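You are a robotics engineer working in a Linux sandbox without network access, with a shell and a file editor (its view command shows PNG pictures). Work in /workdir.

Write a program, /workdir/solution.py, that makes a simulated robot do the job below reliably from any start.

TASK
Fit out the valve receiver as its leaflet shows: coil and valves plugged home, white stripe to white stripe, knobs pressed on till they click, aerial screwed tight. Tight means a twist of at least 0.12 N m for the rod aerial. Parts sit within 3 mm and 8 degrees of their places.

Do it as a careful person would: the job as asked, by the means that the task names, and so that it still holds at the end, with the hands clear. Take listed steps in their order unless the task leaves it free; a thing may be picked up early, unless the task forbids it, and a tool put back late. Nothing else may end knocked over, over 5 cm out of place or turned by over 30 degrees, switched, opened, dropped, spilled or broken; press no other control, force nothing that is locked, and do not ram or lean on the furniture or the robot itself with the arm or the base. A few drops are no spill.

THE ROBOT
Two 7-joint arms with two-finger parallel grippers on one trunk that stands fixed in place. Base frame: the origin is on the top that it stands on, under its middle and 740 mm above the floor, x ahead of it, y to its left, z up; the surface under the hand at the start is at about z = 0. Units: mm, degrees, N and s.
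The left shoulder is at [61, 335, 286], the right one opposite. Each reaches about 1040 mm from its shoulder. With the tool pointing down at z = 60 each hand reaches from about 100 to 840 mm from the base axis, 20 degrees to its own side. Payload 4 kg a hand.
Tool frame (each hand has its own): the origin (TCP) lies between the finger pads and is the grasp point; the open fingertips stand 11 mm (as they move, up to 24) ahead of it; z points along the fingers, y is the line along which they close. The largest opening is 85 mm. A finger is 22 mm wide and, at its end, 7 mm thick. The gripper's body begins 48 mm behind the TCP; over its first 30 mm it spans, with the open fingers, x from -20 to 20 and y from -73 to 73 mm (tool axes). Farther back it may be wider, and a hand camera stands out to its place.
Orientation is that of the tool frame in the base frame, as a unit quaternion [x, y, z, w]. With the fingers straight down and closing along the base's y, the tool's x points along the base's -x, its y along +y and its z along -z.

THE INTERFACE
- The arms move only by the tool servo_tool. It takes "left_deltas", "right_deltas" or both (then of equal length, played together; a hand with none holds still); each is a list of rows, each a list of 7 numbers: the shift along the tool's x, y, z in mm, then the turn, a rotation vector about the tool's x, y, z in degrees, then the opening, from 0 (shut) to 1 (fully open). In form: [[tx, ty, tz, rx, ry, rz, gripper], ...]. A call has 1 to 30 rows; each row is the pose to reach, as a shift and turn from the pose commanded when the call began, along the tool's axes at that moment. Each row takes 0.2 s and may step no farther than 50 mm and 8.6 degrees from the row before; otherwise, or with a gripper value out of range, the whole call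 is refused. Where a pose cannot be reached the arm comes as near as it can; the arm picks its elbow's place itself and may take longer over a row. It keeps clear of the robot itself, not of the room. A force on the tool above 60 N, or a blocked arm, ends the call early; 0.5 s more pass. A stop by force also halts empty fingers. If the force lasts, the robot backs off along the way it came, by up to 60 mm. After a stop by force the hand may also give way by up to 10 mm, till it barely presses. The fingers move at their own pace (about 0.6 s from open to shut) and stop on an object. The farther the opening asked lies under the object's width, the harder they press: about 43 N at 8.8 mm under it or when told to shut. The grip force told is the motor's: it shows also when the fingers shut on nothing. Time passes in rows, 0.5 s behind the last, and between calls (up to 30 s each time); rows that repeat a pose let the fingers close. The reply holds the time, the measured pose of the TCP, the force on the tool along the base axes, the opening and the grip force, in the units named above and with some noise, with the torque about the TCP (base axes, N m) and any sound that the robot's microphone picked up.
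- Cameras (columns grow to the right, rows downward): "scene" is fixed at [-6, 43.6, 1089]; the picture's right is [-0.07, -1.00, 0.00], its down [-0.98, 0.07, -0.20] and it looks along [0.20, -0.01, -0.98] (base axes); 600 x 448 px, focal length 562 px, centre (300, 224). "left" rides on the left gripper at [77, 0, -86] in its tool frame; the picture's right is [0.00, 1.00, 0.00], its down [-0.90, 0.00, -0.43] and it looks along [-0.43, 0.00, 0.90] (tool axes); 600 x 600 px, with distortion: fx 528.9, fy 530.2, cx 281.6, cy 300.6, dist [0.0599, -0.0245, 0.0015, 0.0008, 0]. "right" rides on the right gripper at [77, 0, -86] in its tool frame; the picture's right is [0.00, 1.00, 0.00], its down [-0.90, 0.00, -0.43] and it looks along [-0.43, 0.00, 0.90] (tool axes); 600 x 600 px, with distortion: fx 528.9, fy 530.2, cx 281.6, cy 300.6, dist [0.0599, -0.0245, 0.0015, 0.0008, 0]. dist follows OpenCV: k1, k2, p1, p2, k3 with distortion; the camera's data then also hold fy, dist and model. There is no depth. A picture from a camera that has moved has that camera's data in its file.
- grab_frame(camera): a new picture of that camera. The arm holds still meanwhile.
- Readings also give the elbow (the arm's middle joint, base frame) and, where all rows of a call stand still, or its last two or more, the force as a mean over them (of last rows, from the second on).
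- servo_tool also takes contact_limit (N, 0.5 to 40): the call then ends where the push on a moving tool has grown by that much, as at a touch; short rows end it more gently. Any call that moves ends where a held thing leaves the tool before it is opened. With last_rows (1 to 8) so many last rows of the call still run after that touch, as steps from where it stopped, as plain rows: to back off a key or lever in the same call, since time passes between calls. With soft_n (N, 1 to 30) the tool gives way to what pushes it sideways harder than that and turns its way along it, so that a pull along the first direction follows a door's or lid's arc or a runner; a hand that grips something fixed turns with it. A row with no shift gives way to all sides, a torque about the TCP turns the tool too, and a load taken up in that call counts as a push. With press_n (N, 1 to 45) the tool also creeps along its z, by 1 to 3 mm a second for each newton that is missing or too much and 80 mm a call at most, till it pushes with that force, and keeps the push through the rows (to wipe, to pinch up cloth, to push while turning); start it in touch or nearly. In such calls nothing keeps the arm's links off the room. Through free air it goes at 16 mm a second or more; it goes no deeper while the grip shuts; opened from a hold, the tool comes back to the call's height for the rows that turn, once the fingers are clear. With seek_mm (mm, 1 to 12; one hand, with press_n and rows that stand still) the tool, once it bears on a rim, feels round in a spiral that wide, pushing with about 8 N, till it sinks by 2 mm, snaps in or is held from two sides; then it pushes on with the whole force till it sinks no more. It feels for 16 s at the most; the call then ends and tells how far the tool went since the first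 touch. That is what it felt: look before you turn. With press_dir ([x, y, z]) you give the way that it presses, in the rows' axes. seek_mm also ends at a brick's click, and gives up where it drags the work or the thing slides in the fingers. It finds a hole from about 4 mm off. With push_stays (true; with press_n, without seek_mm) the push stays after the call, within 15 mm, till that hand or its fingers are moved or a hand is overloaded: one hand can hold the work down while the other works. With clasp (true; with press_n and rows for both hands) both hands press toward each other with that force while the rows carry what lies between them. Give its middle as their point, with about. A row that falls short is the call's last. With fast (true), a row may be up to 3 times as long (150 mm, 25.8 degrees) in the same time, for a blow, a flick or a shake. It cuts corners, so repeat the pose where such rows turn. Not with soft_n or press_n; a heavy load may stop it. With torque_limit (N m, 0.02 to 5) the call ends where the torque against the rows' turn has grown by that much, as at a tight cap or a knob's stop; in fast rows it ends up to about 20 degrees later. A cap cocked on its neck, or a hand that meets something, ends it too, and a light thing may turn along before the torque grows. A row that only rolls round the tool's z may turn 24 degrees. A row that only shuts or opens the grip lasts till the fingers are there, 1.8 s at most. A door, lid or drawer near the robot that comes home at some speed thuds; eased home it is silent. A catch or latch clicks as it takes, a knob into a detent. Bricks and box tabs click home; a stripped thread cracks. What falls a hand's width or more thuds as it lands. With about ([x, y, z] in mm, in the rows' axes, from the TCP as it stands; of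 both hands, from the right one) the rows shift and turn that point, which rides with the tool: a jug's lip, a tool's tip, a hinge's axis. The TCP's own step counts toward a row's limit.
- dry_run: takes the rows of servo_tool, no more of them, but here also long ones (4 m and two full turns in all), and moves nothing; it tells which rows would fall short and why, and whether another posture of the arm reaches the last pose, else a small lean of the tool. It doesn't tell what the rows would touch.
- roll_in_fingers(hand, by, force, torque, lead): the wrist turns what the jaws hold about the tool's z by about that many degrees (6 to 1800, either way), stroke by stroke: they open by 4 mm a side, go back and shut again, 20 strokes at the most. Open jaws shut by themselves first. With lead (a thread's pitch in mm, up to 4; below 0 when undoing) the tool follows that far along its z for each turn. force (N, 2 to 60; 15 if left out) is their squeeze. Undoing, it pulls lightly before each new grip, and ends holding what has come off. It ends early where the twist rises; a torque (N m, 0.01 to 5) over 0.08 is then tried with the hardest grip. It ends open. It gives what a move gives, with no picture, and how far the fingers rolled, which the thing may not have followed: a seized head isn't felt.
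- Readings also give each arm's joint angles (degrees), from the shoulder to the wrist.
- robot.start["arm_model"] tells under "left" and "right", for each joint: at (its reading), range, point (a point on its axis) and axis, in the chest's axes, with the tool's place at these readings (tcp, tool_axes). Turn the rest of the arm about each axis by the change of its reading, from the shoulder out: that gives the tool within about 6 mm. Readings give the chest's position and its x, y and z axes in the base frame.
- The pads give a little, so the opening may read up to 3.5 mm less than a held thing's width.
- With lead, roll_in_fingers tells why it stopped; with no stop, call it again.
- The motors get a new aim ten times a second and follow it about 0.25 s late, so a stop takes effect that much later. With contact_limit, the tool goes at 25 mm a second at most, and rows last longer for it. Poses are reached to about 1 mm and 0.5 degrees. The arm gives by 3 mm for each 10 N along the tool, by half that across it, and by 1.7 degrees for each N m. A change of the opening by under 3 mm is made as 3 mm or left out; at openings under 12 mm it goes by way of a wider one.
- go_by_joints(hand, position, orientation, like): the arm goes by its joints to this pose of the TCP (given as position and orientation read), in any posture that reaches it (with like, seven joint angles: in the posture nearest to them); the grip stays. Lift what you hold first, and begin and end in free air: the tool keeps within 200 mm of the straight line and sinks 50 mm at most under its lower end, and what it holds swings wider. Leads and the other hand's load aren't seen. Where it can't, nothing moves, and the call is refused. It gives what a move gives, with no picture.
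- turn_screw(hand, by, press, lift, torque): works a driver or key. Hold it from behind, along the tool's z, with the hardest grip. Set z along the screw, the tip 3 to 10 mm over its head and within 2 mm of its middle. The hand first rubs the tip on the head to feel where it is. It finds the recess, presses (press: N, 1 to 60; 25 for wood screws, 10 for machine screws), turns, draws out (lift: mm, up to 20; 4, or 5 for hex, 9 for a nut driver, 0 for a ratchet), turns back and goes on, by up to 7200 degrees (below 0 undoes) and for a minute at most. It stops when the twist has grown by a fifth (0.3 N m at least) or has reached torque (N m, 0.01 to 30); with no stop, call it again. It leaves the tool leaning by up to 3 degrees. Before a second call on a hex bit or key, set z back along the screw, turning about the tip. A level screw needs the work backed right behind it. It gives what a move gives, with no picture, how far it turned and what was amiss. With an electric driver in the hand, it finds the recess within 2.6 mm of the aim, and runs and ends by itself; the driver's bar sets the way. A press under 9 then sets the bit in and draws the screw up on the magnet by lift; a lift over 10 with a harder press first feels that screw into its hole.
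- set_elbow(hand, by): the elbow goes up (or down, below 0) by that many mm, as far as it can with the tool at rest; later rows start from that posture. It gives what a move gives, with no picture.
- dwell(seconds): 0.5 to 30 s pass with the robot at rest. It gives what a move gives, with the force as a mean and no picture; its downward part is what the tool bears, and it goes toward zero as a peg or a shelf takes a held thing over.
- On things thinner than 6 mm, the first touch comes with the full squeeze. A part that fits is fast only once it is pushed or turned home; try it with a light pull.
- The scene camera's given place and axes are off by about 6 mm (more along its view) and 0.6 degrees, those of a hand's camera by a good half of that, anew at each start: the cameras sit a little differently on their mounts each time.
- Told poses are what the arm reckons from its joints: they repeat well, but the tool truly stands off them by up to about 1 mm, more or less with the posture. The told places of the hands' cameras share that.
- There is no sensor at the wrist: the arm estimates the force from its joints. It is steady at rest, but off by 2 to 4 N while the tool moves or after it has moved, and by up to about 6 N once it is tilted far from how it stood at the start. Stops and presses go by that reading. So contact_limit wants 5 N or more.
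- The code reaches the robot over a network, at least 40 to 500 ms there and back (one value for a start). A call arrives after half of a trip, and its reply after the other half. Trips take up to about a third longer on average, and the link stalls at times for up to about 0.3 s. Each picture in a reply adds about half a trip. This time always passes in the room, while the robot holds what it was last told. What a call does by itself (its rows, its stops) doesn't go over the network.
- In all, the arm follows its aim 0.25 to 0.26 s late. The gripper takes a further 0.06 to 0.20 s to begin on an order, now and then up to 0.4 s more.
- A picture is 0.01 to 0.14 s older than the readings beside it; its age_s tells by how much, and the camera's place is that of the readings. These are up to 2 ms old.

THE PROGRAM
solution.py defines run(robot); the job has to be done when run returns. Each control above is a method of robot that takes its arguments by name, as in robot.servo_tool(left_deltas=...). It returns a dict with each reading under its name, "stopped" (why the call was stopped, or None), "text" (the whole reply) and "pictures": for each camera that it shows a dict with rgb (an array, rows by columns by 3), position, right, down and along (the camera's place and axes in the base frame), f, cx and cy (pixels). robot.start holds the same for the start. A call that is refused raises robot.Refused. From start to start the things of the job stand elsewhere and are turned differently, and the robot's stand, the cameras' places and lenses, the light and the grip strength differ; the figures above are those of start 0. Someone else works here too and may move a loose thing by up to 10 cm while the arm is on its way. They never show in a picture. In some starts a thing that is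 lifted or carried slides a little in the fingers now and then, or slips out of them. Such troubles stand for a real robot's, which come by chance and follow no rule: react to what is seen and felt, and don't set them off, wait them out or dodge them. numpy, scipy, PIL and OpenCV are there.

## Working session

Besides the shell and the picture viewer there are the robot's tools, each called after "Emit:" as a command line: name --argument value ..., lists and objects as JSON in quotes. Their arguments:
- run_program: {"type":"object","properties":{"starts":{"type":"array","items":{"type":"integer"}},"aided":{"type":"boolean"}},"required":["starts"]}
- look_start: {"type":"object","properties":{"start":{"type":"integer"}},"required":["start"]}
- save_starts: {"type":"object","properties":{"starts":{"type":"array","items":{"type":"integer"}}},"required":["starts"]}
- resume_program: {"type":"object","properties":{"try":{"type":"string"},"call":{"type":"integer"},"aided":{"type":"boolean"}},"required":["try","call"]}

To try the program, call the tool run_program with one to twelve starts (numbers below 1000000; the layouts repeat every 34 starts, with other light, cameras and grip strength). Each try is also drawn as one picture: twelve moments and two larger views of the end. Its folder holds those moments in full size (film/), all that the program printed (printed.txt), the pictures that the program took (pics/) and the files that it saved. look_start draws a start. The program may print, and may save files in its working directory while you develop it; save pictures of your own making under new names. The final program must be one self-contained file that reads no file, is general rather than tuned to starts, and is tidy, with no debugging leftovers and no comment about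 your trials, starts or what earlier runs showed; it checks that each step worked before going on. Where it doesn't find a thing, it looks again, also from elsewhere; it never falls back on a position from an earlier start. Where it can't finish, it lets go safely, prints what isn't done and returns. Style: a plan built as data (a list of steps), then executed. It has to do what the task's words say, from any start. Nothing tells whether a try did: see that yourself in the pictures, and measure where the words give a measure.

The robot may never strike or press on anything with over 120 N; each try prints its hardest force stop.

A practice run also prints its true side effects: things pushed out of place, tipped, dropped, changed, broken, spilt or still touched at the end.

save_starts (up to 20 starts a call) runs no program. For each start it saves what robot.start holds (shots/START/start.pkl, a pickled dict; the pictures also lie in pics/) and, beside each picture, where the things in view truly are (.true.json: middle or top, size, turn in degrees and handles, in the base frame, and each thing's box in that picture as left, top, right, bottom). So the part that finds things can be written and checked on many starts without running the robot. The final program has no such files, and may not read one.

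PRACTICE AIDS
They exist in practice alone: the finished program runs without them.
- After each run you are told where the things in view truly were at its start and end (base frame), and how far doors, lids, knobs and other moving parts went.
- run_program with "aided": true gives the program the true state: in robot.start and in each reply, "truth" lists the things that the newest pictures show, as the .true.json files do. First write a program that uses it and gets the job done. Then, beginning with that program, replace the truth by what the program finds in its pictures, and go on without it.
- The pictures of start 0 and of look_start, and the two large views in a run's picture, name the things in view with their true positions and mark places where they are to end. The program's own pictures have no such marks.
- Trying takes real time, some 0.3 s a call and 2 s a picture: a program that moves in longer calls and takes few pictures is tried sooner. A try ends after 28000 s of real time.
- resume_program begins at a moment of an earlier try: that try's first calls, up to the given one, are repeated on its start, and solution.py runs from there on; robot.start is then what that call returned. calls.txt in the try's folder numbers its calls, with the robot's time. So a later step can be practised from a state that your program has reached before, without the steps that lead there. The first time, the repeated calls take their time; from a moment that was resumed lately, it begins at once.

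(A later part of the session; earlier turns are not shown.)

View /workdir/tmp/a.png

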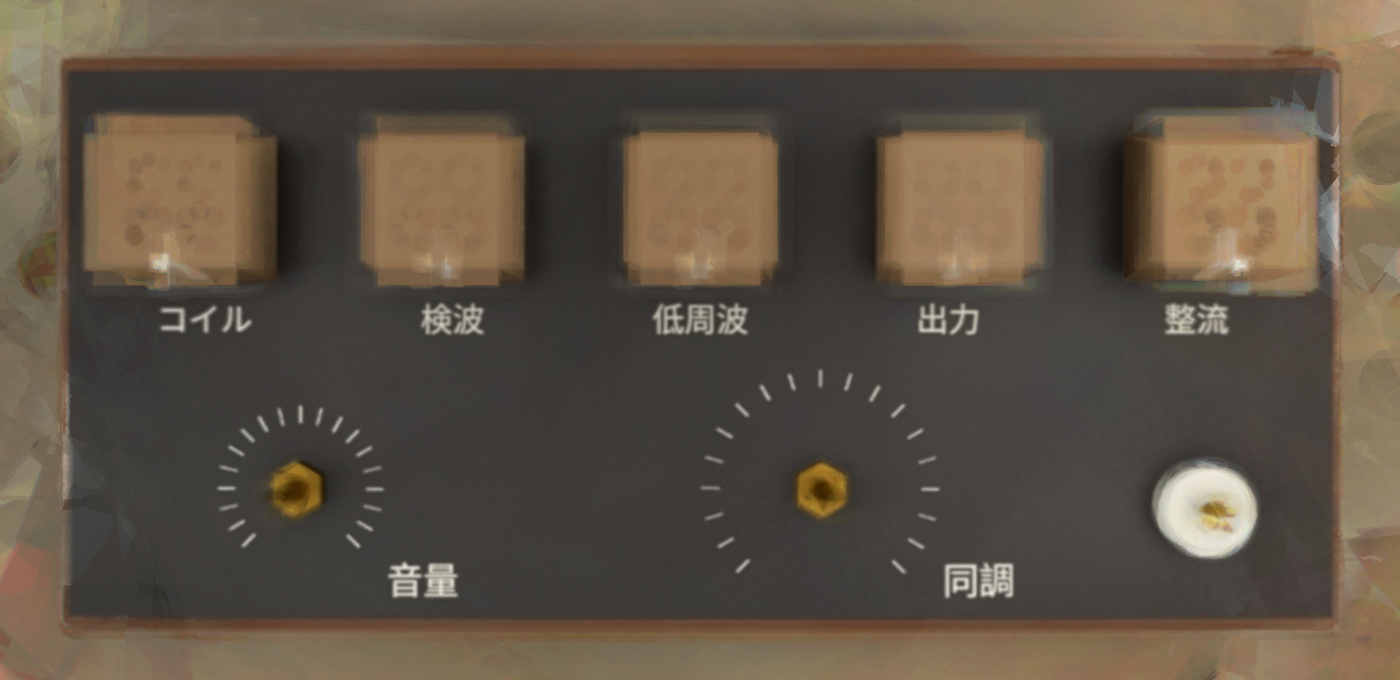

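```bash
cd /workdir && ls dev tmp | head -80 && wc -l dev/s*.py && cat dev/s1_core.py dev/s2_shapes.py
```

```text
dev:
ba.py
ba2.py
ba3.py
base.py
e1.py
e10.py
e11.py
e2.py
e3.py
e4.py
e5.py
e6.py
e7.py
e8.py
e9.py
fit.py
geo.py
kin.py
lay.py
mk.py
prof.py
s1_core.py
s2_shapes.py
s3_things.py
s4_vision.py
show.py
sol.py
tv.py

tmp:
a.png
b.png
c.png
cal16.pkl
cal16b.pkl
cal4.pkl
m0.png
m1.png
m2.png
mont.py
ov.py
t1.py
t2.py
t3.py
t4.py
t5.py
t6.py
   82 dev/s1_core.py
  171 dev/s2_shapes.py
  206 dev/s3_things.py
  216 dev/s4_vision.py
   13 dev/show.py
  675 dev/sol.py
 1363 total
import copy
import functools
import itertools
import math
from dataclasses import dataclass

import cv2
import numpy as np
from scipy.optimize import least_squares
from scipy.spatial.transform import Rotation


# ---------------------------------------------------------------------------------------------
# Poses (4 x 4 matrices, mm and degrees)
# ---------------------------------------------------------------------------------------------

UP = np.array([0.0, 0.0, 1.0])


def unit(v):
    v = np.asarray(v, float)
    return v / np.maximum(np.linalg.norm(v, axis=-1, keepdims=True), 1e-9)


def pose(place=(0, 0, 0), rotation=np.eye(3)):
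    result = np.eye(4)
    result[:3, :3], result[:3, 3] = rotation, place
    return result


def frame(place, z, x):
    """The pose at a place with the given z axis, its x axis as near to x as can be."""
    z = unit(z)
    x = unit(np.asarray(x, float) - z * np.dot(x, z))
    return pose(place, np.column_stack([x, np.cross(z, x), z]))


def shift(x=0.0, y=0.0, z=0.0):
    return pose((x, y, z))


def turn(x=0.0, y=0.0, z=0.0):
    return pose(rotation=cv2.Rodrigues(np.radians([float(x), float(y), float(z)]))[0])


def nudge(six):
    return shift(*six[:3]) @ turn(*six[3:6])


def inverse(t):
    return pose(-t[:3, :3].T @ t[:3, 3], t[:3, :3].T)


def apply(t, points):
    return np.asarray(points, float) @ t[:3, :3].T + t[:3, 3]


def rotation_vector(t):
    return np.degrees(cv2.Rodrigues(np.ascontiguousarray(t[:3, :3]))[0].ravel())


def apart(a, b):
    """Distance and angle between two poses."""
    step = inverse(a) @ b
    return np.linalg.norm(step[:3, 3]), np.linalg.norm(rotation_vector(step))


def angle_between(a, b):
    return math.degrees(math.acos(np.clip(np.dot(unit(a), unit(b)), -1, 1)))


def heading(degrees):
    return np.array([math.cos(math.radians(degrees)), math.sin(math.radians(degrees)), 0.0])


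def wrap(degrees):
    return (degrees + 180.0) % 360.0 - 180.0


def pointing_down(place, yaw=0.0):
    return frame(place, -UP, heading(yaw))



# ---------------------------------------------------------------------------------------------
# Solids: what may be touched, and what hides other things from a camera
# ---------------------------------------------------------------------------------------------

SIGNS = np.array(list(itertools.product((-1.0, 1.0), repeat=3)))


class Solid:
    """A box with rounded edges; a rod is such a box with no thickness of its own."""

    def __init__(self, place, half, radius=0.0):
        self.pose, self.half, self.radius = place, np.asarray(half, float), radius

    def moved(self, t):
        return Solid(t @ self.pose, self.half, self.radius)

    def distance(self, points):
        beyond = np.abs((points - self.pose[:3, 3]) @ self.pose[:3, :3]) - self.half
        return np.linalg.norm(np.maximum(beyond, 0), axis=-1) + np.minimum(beyond.max(-1), 0) - self.radius

    def grid(self, gap):
        """Points on the faces of the box, before its edges are rounded."""
        steps = [np.linspace(-h, h, math.ceil(2 * h / gap) + 1) for h in self.half]
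        points = np.array(list(itertools.product(*steps)))
        return apply(self.pose, points[(np.abs(points) >= self.half - 1e-6).any(1)])


def box(low, high, radius=0.0):
    low, high = np.asarray(low, float), np.asarray(high, float)
    return Solid(pose((low + high) / 2), np.maximum(np.abs(high - low) / 2 - radius, 0), radius)


def rod(a, b, radius, wide=0.0):
    """A rod from a to b; with wide, a slab that reaches so much farther along x."""
    a, b = np.asarray(a, float), np.asarray(b, float)
    across = (1, 0, 0) if abs(unit(b - a)[0]) < 0.9 else (0, 1, 0)
    return Solid(frame((a + b) / 2, b - a, across), (wide, 0, np.linalg.norm(b - a) / 2), radius)


def moved(solids, t):
    return [solid.moved(t) for solid in solids]


def balls(solids):
    """Rows of x, y, z and radius that stand in for the solids when these move."""
    grids = [solid.grid(max(solid.radius, 7.0)) for solid in solids]
    return np.vstack([np.c_[grid, np.full(len(grid), solid.radius)] for grid, solid in zip(grids, solids)])


def placed(rows, poses):
    """The balls at one pose, or at each of a stack of poses."""
    poses = np.asarray(poses)
    points = rows[:, :3] @ np.swapaxes(poses[..., :3, :3], -1, -2) + poses[..., None, :3, 3]
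    return np.concatenate([points, np.broadcast_to(rows[:, 3:], (*points.shape[:-1], 1))], -1)


def clearance(rows, solids, enough=60.0):
    """The least gap between a set of balls (or each of a stack of sets) and the solids."""
    points = rows[..., :3].reshape(-1, 3)
    low, high = points.min(0), points.max(0)
    reach = np.linalg.norm(high - low) / 2 + rows[..., 3].max() + enough
    gap = np.full(rows.shape[:-2], enough)
    for solid in solids:
        if solid.distance((low + high) / 2) < reach:
            gap = np.minimum(gap, (solid.distance(rows[..., :3]) - rows[..., 3]).min(-1))
    return gap


# ---------------------------------------------------------------------------------------------
# The robot's shape and kinematics
# ---------------------------------------------------------------------------------------------

FULL_OPENING = 85.0
WRIST = 310.0
CAMERA = frame((77, 0, -86), (-0.43, 0, 0.903), (0, 1, 0))
MAST = [rod((0, 0, 0), (0, 0, 30), 50), box((-115, -28, 78), (75, 28, 104), 4), rod((0, 0, 100), (-260, 0, 1000), 17)]


def fingertip(opening):
    """How far the fingertips stand ahead of the TCP."""
    return math.sqrt(57.0 ** 2 - (opening / 2 - 6.3) ** 2) - 33.0


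def finger_solids(opening):
    tip, gap, solids = fingertip(opening), opening / 2, []
    for side in (-1, 1):
        knee = (0, side * (gap + 25), tip - 53)
        solids += [box((-11, side * gap, tip - 38), (11, side * (gap + 7.5), tip), 1),
                   box((-8, side * (gap + 7), tip - 38), (8, side * (gap + 13), tip - 7), 3),
                   rod((0, side * (gap + 7), tip - 38), knee, 7, wide=6),
                   rod(knee, (0, side * (56 + gap / 5), -77), 8, wide=6)]
    return solids


PALM = [box((-20, -42, -90), (20, 42, -48), 16), rod((0, 0, -122), (0, 0, -150), 41),
        box((-21, -21, -26), (21, 21, 2), 12).moved(CAMERA), box((-55, -25, -124), (-20, 25, -84), 14),
        box((30, -48, -172), (82, 48, -136), 16)]


@functools.lru_cache(maxsize=None)
def hand_balls(opening):
    return balls(finger_solids(opening) + PALM)


class Arm:
    """Forward and inverse kinematics of one arm, from the model that the robot tells."""

    def __init__(self, model, chest):
        self.at, self.limits = np.array(model["at"]), np.array(model["range"])
        self.points, self.axes = np.array(model["point"]) + chest, unit(model["axis"])
        self.tool = frame(np.array(model["tcp"]) + chest, model["tool_axes"][2], model["tool_axes"][0])
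        self.shoulder = np.r_[self.points[0, :2], self.points[1, 2]]

    def forward(self, joints):
        """The tool's pose, and a point on each joint's axis with that axis."""
        rotation, offset, points, axes = np.eye(3), np.zeros(3), [], []
        for point, axis, angle in zip(self.points, self.axes, np.radians(joints - self.at)):
            points.append(rotation @ point + offset)
            axes.append(rotation @ axis)
            rotation = rotation @ cv2.Rodrigues(axis * angle)[0]
            offset = points[-1] - rotation @ point
        return pose(offset, rotation) @ self.tool, np.array(points), np.array(axes)

    def follow(self, goal, joints):
        """The joint angles for the goal that lie next to the given ones, the elbow's swivel kept."""
        joints, free = np.array(joints, float), [0, 1, 3, 4, 5, 6]
        for _ in range(30):
            tool, points, axes = self.forward(joints)
            error = np.r_[(goal - tool)[:3, 3] / 300, np.radians(rotation_vector(goal @ inverse(tool)))]
            if np.abs(error).max() < 2e-4:
                return joints
            jacobian = np.hstack([np.cross(axes, tool[:3, 3] - points) / 300, axes]).T[:, free]
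            step = jacobian.T @ np.linalg.solve(jacobian @ jacobian.T + 1e-4 * np.eye(6), error)
            joints[free] += np.degrees(step * min(1.0, 0.5 / np.abs(step).max()))
        return None

    def allows(self, joints, spare=2.0):
        return joints is not None and bool(((joints > self.limits[:, 0] + spare)
                                            & (joints < self.limits[:, 1] - spare)).all())

    def outward(self, place):
        """The heading from the shoulder to a place."""
        return math.degrees(math.atan2(place[1] - self.shoulder[1], place[0] - self.shoulder[0]))

    def reaches(self, goals):
        """Whether the wrist would be neither too near to the shoulder nor too far from it."""
        span = np.linalg.norm(goals[..., :3, 3] - WRIST * goals[..., :3, 2] - self.shoulder, axis=-1)
        return (span > 255) & (span < 710)

    def posture(self, goal, swivel=0.0):
        """Joint angles for the goal with the elbow up, or None."""
        if not self.reaches(goal):
            return None
        joints = np.array([self.outward(apply(goal, (0, 0, -WRIST))) * self.axes[0, 2], 15, swivel, 105, 0, 55, 0])
        joints[6] = rotation_vector(inverse(self.forward(joints)[0]) @ goal)[2] * np.sign(self.axes[6] @ self.tool[:3, 2])
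        joints = self.follow(goal, joints)
        if joints is None:
            return None
        if abs(wrap(joints[4])) > 110:
            joints[4:] = joints[4] + 180, -joints[5], joints[6] + 180
        return wrap(joints) if self.allows(wrap(joints)) else None

    def base(self):
        return [rod(self.shoulder * (1, 1, 0), self.shoulder, 50)]

    def links(self, joints):
        tool, points, _ = self.forward(joints)
        return [rod(self.shoulder, points[3], 50), rod(points[3], points[5], 46),
                rod(points[5], apply(tool, (0, 0, -150)), 40)]
```

```bash
cd /workdir && cat dev/s3_things.py dev/s4_vision.py
```

```text
# ---------------------------------------------------------------------------------------------
# The things of the job
# ---------------------------------------------------------------------------------------------

# Middle and spread of log(red / green), log(green / blue) and log(brightness / surroundings).
COLOURS = {
    "green": ((-0.62, 0.38, -0.4), (0.28, 0.28, 0.8)),
    "red": ((0.90, 0.10, 0.0), (0.30, 0.18, 0.9)),
    "gold": ((0.28, 1.05, -0.1), (0.14, 0.33, 0.9)),
    "orange": ((0.56, 0.62, 0.0), (0.13, 0.22, 0.7)),
    "cream": ((0.07, 0.19, 0.6), (0.09, 0.11, 0.30)),
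    "silver": ((0.03, 0.07, 0.3), (0.10, 0.11, 0.50)),
    "glass": ((0.01, 0.11, -0.4), (0.11, 0.14, 0.45)),
    "black": ((0.03, 0.03, -0.9), (0.13, 0.15, 0.45)),
    "brown": ((0.42, 0.16, -0.55), (0.17, 0.13, 0.45)),
    "panel": ((0.04, 0.00, -0.3), (0.11, 0.11, 0.45)),
    "tan": ((0.30, 0.33, 0.6), (0.11, 0.14, 0.50)),
    "wood": ((0.17, 0.35, 0.4), (0.09, 0.11, 0.35)),
    "beige": ((0.09, 0.18, 0.0), (0.09, 0.12, 0.50)),
}


def rectangle(x, y, half_x, half_y):
    return np.array([x, y]) + np.array([(-1, -1), (1, -1), (1, 1), (-1, 1)]) * (half_x, half_y)


def circle(x, y, radius, corners=24):
    return np.array([x, y]) + radius * np.array([heading(360 * k / corners)[:2] for k in range(corners)])


def dotted(a, b, gap):
    """Points along a straight edge, and the edge's direction at each."""
    a, b = np.asarray(a, float), np.asarray(b, float)
    count = max(1, round(np.linalg.norm(b - a) / gap))
    return a + (np.arange(count)[:, None] + 0.5) / count * (b - a), np.tile(unit(b - a), (count, 1))


def joined(pieces):
    return tuple(np.vstack(column) for column in zip(*pieces))


class Drawing:
    """A thing known by level outlines (corners, height, gap between samples) and by its colours from above."""

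    middle, bands = 0.0, ()

    def __init__(self, outlines, patches):
        self.patches = patches
        self.lines = joined(dotted((*a, z), (*b, z), gap) for corners, z, gap in outlines
                            for a, b in zip(corners, np.roll(corners, -1, 0)))

    def edges(self, eye):
        return self.lines


# The board's frame lies on the table under its middle, x away from the robot.
BOARD_TOP, RACK_TOP = 9.0, 25.0
RACKS = [rectangle(0, y, 110, 24) for y in (-245, 245)]
RACK_HOLES = [(75, 245), (0, 245), (-75, 245), (75, -245), (-5, -245)]
AERIAL_PEG = (-80, -245)
BOARD = Drawing(
    [(rectangle(0, 0, 170, 380), BOARD_TOP, 6)] + [(rack, RACK_TOP, 3) for rack in RACKS]
    + [(circle(*hole, 11, 16), RACK_TOP, 3) for hole in RACK_HOLES],
    [("wood", 1.0, RACKS, []),
     ("beige", 1.0, [rectangle(0, 0, 170, 380)], [rectangle(0, 0, 140, 350)]),
     ("beige", -1.0, [rectangle(0, 0, 200, 410)], [rectangle(0, 0, 170, 380)])])
TABLE = [box((-300, -1500, -100), (1200, 1500, 0))]
BOARD_SOLIDS = [box((-170, -380, 0), (170, 380, BOARD_TOP))] + [
    box((*rack[0], 0), (*rack[2], RACK_TOP)) for rack in RACKS]
LEAFLET = [box((0, -310, 0), (100, 310, 335)).moved(shift(177) @ turn(y=35)), box((177, -310, 0), (400, 310, 8))]
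WALLS = [box((-900, 580, -100), (900, 900, 1500)), box((385, -1500, -100), (700, 900, 1500))]

# The cabinet's frame lies level with the tops of the sockets, x along their row and y to the back.
CABINET_TOP, PANEL = 88.0, -14.5
SOCKETS = [(x, 33.0) for x in (-124.0, -62.0, 0.0, 62.0, 124.0)]
PINS = [(-6, -6, 2.0), (6, -6, 2.0), (-6, 6, 1.55), (6, 6, 1.55)]
SHAFTS, STUD = [(-100.0, -37.0), (30.0, -37.0)], (124.0, -41.0)
CABINET = Drawing(
    [(rectangle(*socket, 18, 18), 0, 2) for socket in SOCKETS]
    + [(rectangle(x, y - 14, 2, 4), 0, 1) for x, y in SOCKETS]
    + [(circle(x + dx, y + dy, r + 0.2, 12), 0, 1) for x, y in SOCKETS for dx, dy, r in PINS]
    + [(circle(*STUD, 11), -9, 1.5), (rectangle(0, 0, 159, 69), PANEL, 4)],
    [("panel", 1.0, [rectangle(0, 0, 156, 66)], [rectangle(*socket, 22, 22) for socket in SOCKETS]),
     ("panel", -1.0, [rectangle(0, 0, 190, 100)], [rectangle(0, 0, 164, 74)]),
     ("panel", -0.5, [rectangle(*socket, 16, 16) for socket in SOCKETS] + [circle(*STUD, 10)], []),
     ("tan", 0.5, [rectangle(*socket, 16, 16) for socket in SOCKETS], [])])
CABINET_SOLIDS = ([box((-166, -77, -90), (166, 76, PANEL), 1)]
                  + [box((x - 18, y - 18, PANEL), (x + 18, y + 18, 0)) for x, y in SOCKETS]
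                  + [rod((*post, PANEL), (*post, -3), 4) for post in SHAFTS + [STUD]])


@dataclass(frozen=True, eq=False)
class Part:
    """A part to be fitted: a solid of revolution about z, its foot at 0 and its white stripe towards -y."""

    name: str
    kind: str
    profile: tuple  # height, radius and whether the corner there shows as a line
    bands: tuple  # from, to and colour
    seat: tuple  # where its foot ends up, in the cabinet's frame
    crown: float  # the height of the TCP on the part when it is held from above
    waist: float  # the height at which a second hand can hold it from the side
    keyed: bool = False

    @property
    def length(self):
        return self.profile[-1][0]

    @property
    def middle(self):
        return self.length / 2

    def radius(self, heights):
        heights_known, radii, _ = np.array(self.profile, float).T
        return np.interp(heights, heights_known + 1e-6 * np.arange(len(radii)), radii, left=0, right=0)

    def width(self, low, high):
        return 2 * self.radius(np.linspace(low, high, 40)).max()

    def solids(self):
        cuts = np.linspace(0, self.length, math.ceil(self.length / 26) + 1)
        solids = [box((-9, -9, -12), (9, 9, 4), 4)] if self.kind == "valve" else []
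        for low, high in zip(cuts, cuts[1:]):
            radius = self.width(low + 0.1, high - 0.1) / 2
            solids.append(box((-radius, -radius, low - 2 * (low > 0)), (radius, radius, high), min(radius, 10)))
        return solids

    def balls(self):
        """Points on the part's surface."""
        heights = np.linspace(0.01, self.length - 0.01, 12)
        rings = [np.c_[circle(0, 0, self.radius(z), 12), np.full(12, z), np.zeros(12)] for z in heights]
        return np.vstack(rings + ([[(x, y, -10, r) for x, y, r in PINS]] if self.kind == "valve" else []))

    def patches(self):
        """Its colours from above as it rests: a knob on its foot, the others on their side along x."""
        def shape(low, high, grown):
            if self.kind == "knob":
                return circle(0, 0, self.radius(2) + grown)
            heights = np.linspace(low + 0.1, high - 0.1, 16)
            side = np.c_[np.linspace(low - grown, high + grown, 16) - self.middle, self.radius(heights) + grown]
            return np.vstack([side, side[::-1] * (1, -1)])

        main = max(self.bands, key=lambda band: band[1] - band[0])[2]
        return ([(colour, 1 / len(self.bands), [shape(low, high, -2)], []) for low, high, colour in self.bands]
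                + [(main, -0.5, [shape(0, self.length, 12)], [shape(0, self.length, 4)]),
                   ("edge", 0.5, [shape(0, self.length, 1.5)], [shape(0, self.length, -1.5)])])

    def edges(self, eye):
        """Points and directions of the outline and the creases that show from the eye."""
        heights, radii, creased = np.array(self.profile, float).T
        far, towards = math.hypot(*eye[:2]), math.degrees(math.atan2(eye[1], eye[0]))
        outwards, upwards = (unit(np.c_[np.diff(heights), np.diff(radii)]) * (1, -1)).T
        pieces = []
        for k, (z, r) in enumerate(zip(heights[:-1], radii[:-1])):
            grazing = (r - upwards[k] * (eye[2] - z) / outwards[k]) / far if outwards[k] > 0.2 else 2
            if abs(grazing) < 1:
                for side in (-1, 1):
                    out = heading(towards + side * math.degrees(math.acos(grazing)))
                    pieces.append(dotted(r * out + z * UP, radii[k + 1] * out + heights[k + 1] * UP, 2))
            if k and r > 0:
                out = np.c_[circle(0, 0, 1, round(3 * r)), np.zeros(round(3 * r))]
                below, above = (outwards[j] * (out @ eye - r) + upwards[j] * (eye[2] - z) > 0 for j in (k - 1, k))
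                out = out[below | above if creased[k] else below != above]
                pieces.append((r * out + z * UP, np.cross(UP, out)))
        if self.keyed:
            for (x, y, r), side in itertools.product(PINS, (-1, 1)):
                at = (x, y, 0) + side * r * unit(np.cross(UP, eye - (x, y, 0)))
                pieces.append(dotted(at - 8 * UP, at - UP, 1.5))
            if -eye[1] > 0.45 * far + 15:
                pieces += [dotted((x, -15, 4), (x, -15, 21), 1) for x in (-2, 2)]
        points, directions = joined(pieces)
        rays = points[:, None] + unit(eye - points)[:, None] * np.geomspace(1.5, 70, 12)[:, None]
        free = (np.hypot(rays[..., 0], rays[..., 1]) >= self.radius(rays[..., 2]) - 0.25).all(1)
        return points[free], directions[free]


def valve(name, socket, body, bands, crown):
    foot = ((0, 0, 0), (0, 13.8, 1), (0.8, 14.5, 0), (23.5, 14.5, 1))
    return Part(name, "valve", foot + body, bands, (*SOCKETS[socket], 0), crown, 11)


def knob(name, shaft, radius, colour):
    profile = ((0, 0, 0), (0, radius, 0), (17, radius, 0), (20, radius - 2.5, 1), (20, 0, 0))
    return Part(name, "knob", profile, ((0, 20, colour),), (*SHAFTS[shaft], -12), 29, 10)


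TUBE = ((27, 15, 0), (70, 15, 0), (80, 10, 0), (84, 0, 0))
COIL = valve("green coil", 0, ((23.5, 15.2, 0), (28, 15.2, 1), (28.1, 16, 0), (63.9, 16, 0), (64, 15.2, 1),
                               (69, 15.2, 0), (69, 18, 1), (73, 18, 1), (73, 0, 0)),
             ((0, 28, "brown"), (28, 64, "green")), 54)
RED = valve("red valve", 1, TUBE, ((0, 24, "black"), (24, 80, "red")), 62)
GOLD = valve("gold valve", 2, TUBE, ((0, 24, "black"), (24, 80, "gold")), 62)
SILVER = valve("silver valve", 3, ((38, 17.5, 0), (54, 18, 0), (64, 15.5, 0), (74, 11, 0), (88, 11, 0), (92, 8, 0),
                                   (94, 0, 0)), ((0, 24, "black"), (24, 90, "silver")), 60)
CLEAR = valve("clear valve", 4, ((72, 21, 0), (94, 15, 0), (102, 0, 0)), ((0, 24, "brown"), (24, 96, "glass")), 76)
CREAM_KNOB = knob("cream knob", 0, 14, "cream")
ORANGE_KNOB = knob("orange knob", 1, 23, "orange")
AERIAL = Part("rod aerial", "aerial",
              ((0, 0, 0), (0, 12, 0), (16, 12, 1), (22, 3.5, 1), (116, 3.5, 0), (119, 5, 0), (122, 5, 0), (125, 2, 0),
               (125, 0, 0)), ((0, 21, "gold"),), (*STUD, -9), 100, 45)
PARTS = [COIL, RED, GOLD, SILVER, CLEAR, CREAM_KNOB, ORANGE_KNOB, AERIAL]


# ---------------------------------------------------------------------------------------------
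# Vision
# ---------------------------------------------------------------------------------------------

ALL_ROUND = unit([way for way in itertools.product((-1, 0, 1), repeat=3) if any(way)])


class View:
    """A picture with its camera's pose, and with the depth of whatever is known to block the sight."""

    def __init__(self, camera, picture, mount):
        self.camera, self.rgb = camera, picture["rgb"].astype(np.float32)
        self.pose = frame(picture["position"], picture["along"], picture["right"]) @ mount
        self.focal = np.array([picture["f"], picture.get("fy", picture["f"])])
        self.centre = np.array([picture["cx"], picture["cy"]])
        self.distortion = picture.get("dist", np.zeros(5))
        self.blocked = np.full(self.rgb.shape[:2], np.inf, np.float32)
        self.tones = self.tones_of(self.rgb)

    @staticmethod
    def tones_of(rgb):
        red, green, blue = np.log(cv2.GaussianBlur(rgb, (0, 0), 0.8) + 8).transpose(2, 0, 1)
        light = (red + green + blue) / 3
        small = cv2.resize(light, None, fx=0.125, fy=0.125, interpolation=cv2.INTER_AREA)
        around = cv2.medianBlur((small * 45).astype(np.uint8), 23).astype(np.float32) / 45
        return np.dstack([red - green, green - blue, light - cv2.resize(around, light.shape[::-1])])

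    def at(self, place):
        view = copy.copy(self)
        view.pose = place
        return view

    def behind(self, solids):
        """The same view, with the solids hiding what lies behind them."""
        view = copy.copy(self)
        view.blocked = self.blocked.copy()
        for solid in moved(solids, inverse(self.pose)):
            points = (solid.grid(80.0)[:, None] + (solid.radius + 1) * ALL_ROUND).reshape(-1, 3)
            points = points[points[:, 2] > 15]
            if len(points) > 2:
                hull = cv2.convexHull(self.pixels(points).astype(np.int32))
                covered = cv2.fillConvexPoly(np.zeros(view.blocked.shape, np.uint8), hull, 1) > 0
                view.blocked[covered] = np.minimum(view.blocked[covered], points[:, 2].min())
        return view

    def pixels(self, local):
        k1, k2, p1, p2, k3 = self.distortion
        flat = local[..., :2] / np.maximum(local[..., 2:], 1.0)
        x, y = np.clip(flat[..., 0], -1, 1), np.clip(flat[..., 1], -1, 1)
        r2 = x * x + y * y
        bend = np.stack([2 * p1 * x * y + p2 * (r2 + 2 * x * x), 2 * p2 * x * y + p1 * (r2 + 2 * y * y)], -1)
        return (flat * (1 + r2 * (k1 + r2 * (k2 + r2 * k3)))[..., None] + bend) * self.focal + self.centre

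    def sees(self, points):
        """The pixels of the points, and which of them are in sight."""
        local = apply(inverse(self.pose), points)
        pixels = self.pixels(local)
        inner = np.clip(pixels, 3, np.array(self.rgb.shape[1::-1]) - 4)
        column, row = np.moveaxis(inner.astype(int), -1, 0)
        return pixels, (inner == pixels).all(-1) & (local[..., 2] > 15) & (local[..., 2] < self.blocked[row, column])


def sample(image, pixels):
    grid = pixels.reshape(len(pixels), -1, 2).astype(np.float32)
    values = cv2.remap(image, grid, None, cv2.INTER_LINEAR, borderMode=cv2.BORDER_REPLICATE)
    return values.reshape(*pixels.shape[:-1], 3)


def resemblance(tones, colour):
    middle, spread = np.array(COLOURS[colour], np.float32)
    return np.exp(-0.5 * (((tones - middle) / spread) ** 2).sum(-1))


def search(patches, views, height, yaws, cell, count):
    """The level poses at which a pattern of coloured patches best matches the views, laid flat at a height."""
    y, x = np.meshgrid(np.arange(-760, 680, cell), np.arange(-40, 700, cell))
    maps = {colour: np.zeros(x.shape, np.float32) for colour, *_ in patches}
    looks = np.zeros(x.shape, np.float32)
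    for view in views:
        pixels, seen = view.sees(np.dstack([x, y, np.full(x.shape, height)]))
        tones = sample(view.tones, pixels)
        steps = sum((slope ** 2).sum(-1) for slope in np.gradient(tones, axis=(0, 1)))
        looks += seen
        for colour in maps:
            maps[colour] += seen * (steps / (steps + 0.01) if colour == "edge" else resemblance(tones, colour))
    half = math.ceil(max(np.linalg.norm(np.vstack(inner), axis=1).max() for _, _, inner, _ in patches) / cell)
    best, best_yaw = np.full(x.shape, -9, np.float32), np.zeros(x.shape)
    for yaw in yaws:
        kernels = dict.fromkeys(maps, 0)
        for colour, weight, inner, without in patches:
            mask = np.zeros((2 * half + 1,) * 2, np.uint8)
            for corners, value in [(corners, 1) for corners in inner] + [(corners, 0) for corners in without]:
                cells = (corners @ turn(z=yaw)[:2, :2].T / cell + half)[:, ::-1]
                cv2.fillPoly(mask, [np.round(cells * 16).astype(np.int32)], value, shift=4)
            kernels[colour] = kernels[colour] + weight * mask / max(mask.sum(), 1)
        score = sum(cv2.filter2D(maps[colour] / np.maximum(looks, 1), -1, kernels[colour],
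                                 borderType=cv2.BORDER_CONSTANT) for colour in maps)
        best_yaw[score > best], best = yaw, np.maximum(score, best)
    found = []
    while len(found) < count and best.max() > 0.15:
        peak = np.unravel_index(best.argmax(), best.shape)
        found.append(shift(x[peak], y[peak], height) @ turn(z=best_yaw[peak]))
        best[np.hypot(x - x[peak], y - y[peak]) < 16] = -9
    return found


def edges_near(view, pixels, normals, reach):
    """Along each normal: where the picture has edges, and how clear they are."""
    steps = np.arange(-reach - 2.0, reach + 3)
    beside = np.array([-1.5, 0, 1.5])[:, None] * (normals[:, ::-1] * (1, -1))[:, None, None]
    line = sample(view.rgb, pixels[:, None, None] + steps[:, None, None] * normals[:, None, None] + beside).mean(2)
    slope = np.linalg.norm(line[:, 2:] - line[:, :-2], axis=2)
    before, here, after = slope[:, :-2], slope[:, 1:-1], slope[:, 2:]
    peak = (here >= before) & (here > after)
    places = steps[2:-2] + peak * 0.5 * (before - after) / np.minimum(before - 2 * here + after, -1e-6)
    contrast = (here / (line[:, 2:-2].mean(2) + 40)) ** 2
    return places, peak * contrast / (contrast + 0.12 ** 2)


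@dataclass
class Fit:
    pose: np.ndarray
    support: float  # the share of the outline in sight that lies on edges of the pictures
    views: list  # the views, their cameras corrected
    mounts: dict  # the correction of each camera


def fit(shape, start, views, slack, loose=(0.0, 0.0), blurs=(3.0, 1.5, 0.7, 0.35)):
    """Move a shape till its outline lies on the edges in the views.

    slack tells how far it may shift and turn about its own axes, loose how far the cameras may.
    """
    cameras = sorted({view.camera for view in views}) if loose[0] else []
    spread = np.r_[slack, np.tile(np.repeat(loose, 3), len(cameras))] + 1e-4
    change, hits = np.zeros(len(spread)), np.zeros(1)

    def shape_pose(x):
        return start @ shift(z=shape.middle) @ nudge(x) @ shift(z=-shape.middle)

    def mount(camera, x):
        return nudge(x[6 + 6 * cameras.index(camera):]) if cameras else np.eye(4)

    def pixels_of(view, points, x):
        return view.pixels(apply(inverse(view.pose @ mount(view.camera, x)) @ shape_pose(x), points))

    for blur in blurs:
        groups = []
        for view in views:
            local = view.at(inverse(shape_pose(change)) @ view.pose @ mount(view.camera, change))
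            points, directions = shape.edges(local.pose[:3, 3])
            pixels, seen = local.sees(points)
            if seen.sum() < 12:
                continue
            points, pixels = points[seen], pixels[seen]
            normals = unit(pixels_of(view, points + 0.2 * directions[seen], change) - pixels)[:, ::-1] * (1, -1)
            width = max(0.9, blur * view.focal[0] / np.median(np.linalg.norm(points - local.pose[:3, 3], axis=1)))
            slopes = np.column_stack([((pixels_of(view, points, change + 0.05 * step) - pixels) * normals).sum(1)
                                      for step in np.eye(len(change))]) / 0.05
            groups.append((slopes, width, *edges_near(view, pixels, normals, int(2.5 * width) + 1)))
        if not groups:
            return Fit(start, 0.0, views, {})
        origin = change.copy()
        for _ in range(15):
            matrix, pull, hits = np.diag(spread ** -2), -change / spread ** 2, []
            for slopes, width, places, clarity in groups:
                offsets = places - (slopes @ (change - origin))[:, None]
                weights = clarity * np.exp(-0.5 * (offsets / width) ** 2)
                trust = 1 / (weights.sum(1) + 0.3) / (2 * width) ** 2
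                matrix += slopes.T @ (slopes * (trust * weights.sum(1))[:, None])
                pull += slopes.T @ (trust * (weights * offsets).sum(1))
                hits.append(weights.max(1))
            change = change + np.linalg.solve(matrix, pull)
        hits = np.concatenate(hits)
    return Fit(shape_pose(change), hits.sum() / (len(hits) + 15),
               [view.at(view.pose @ mount(view.camera, change)) for view in views],
               {camera: mount(camera, change) for camera in cameras})


def colour_match(part, place, views):
    """How well the surface of a part at this pose shows the part's colours, from 0 to 1."""
    scores = []
    for low, high, colour in part.bands:
        heights = np.linspace(low + 2, high - 2, 8)
        rings = [np.c_[circle(0, 0, 0.8 * part.radius(z)), np.full(24, z)] for z in heights]
        points, values = np.vstack(rings), [np.zeros(4)]
        for view in views:
            local = view.at(inverse(place) @ view.pose)
            pixels, seen = local.sees(points)
            if part.kind != "knob":
                seen &= (unit(points[:, :2]) * unit(local.pose[:2, 3] - points[:, :2])).sum(1) > 0.2
            values.append(resemblance(sample(view.tones, pixels), colour)[seen])
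        scores.append(np.concatenate(values).mean())
    return float(np.prod(scores) ** (1 / len(scores)))


def stripe_azimuth(place, views):
    """Where the white stripe stands on a valve's foot, in degrees about its axis, or None."""
    ring = circle(0, 0, 14.9, 360)
    points = np.dstack([np.tile(ring[:, None], (1, 8, 1)), np.tile(np.linspace(5, 19, 8), (360, 1))])
    total, weights = np.zeros(360), np.full(360, 0.05)
    for view in views:
        local = view.at(inverse(place) @ view.pose)
        pixels, seen = local.sees(points)
        light = np.log(np.median(sample(view.rgb, pixels).min(2), 1) + 15)
        stands_out = np.minimum(np.roll(light, 4), np.roll(light, -4)) - np.maximum(np.roll(light, 13),
                                                                                    np.roll(light, -13))
        facing = np.clip((unit(local.pose[:2, 3] - ring) * unit(ring)).sum(1) - 0.35, 0, None) * seen.mean(1)
        total, weights = total + facing * stands_out, weights + facing
    score = total / weights
    best = int(score.argmax())
    off = wrap(np.arange(360) - best)
    if score[best] < max(0.25, 1.5 * score[np.abs(off) > 20].max()):
        return None
    return best + off[(np.abs(off) < 8) & (score > score[best] / 2)].mean()
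```

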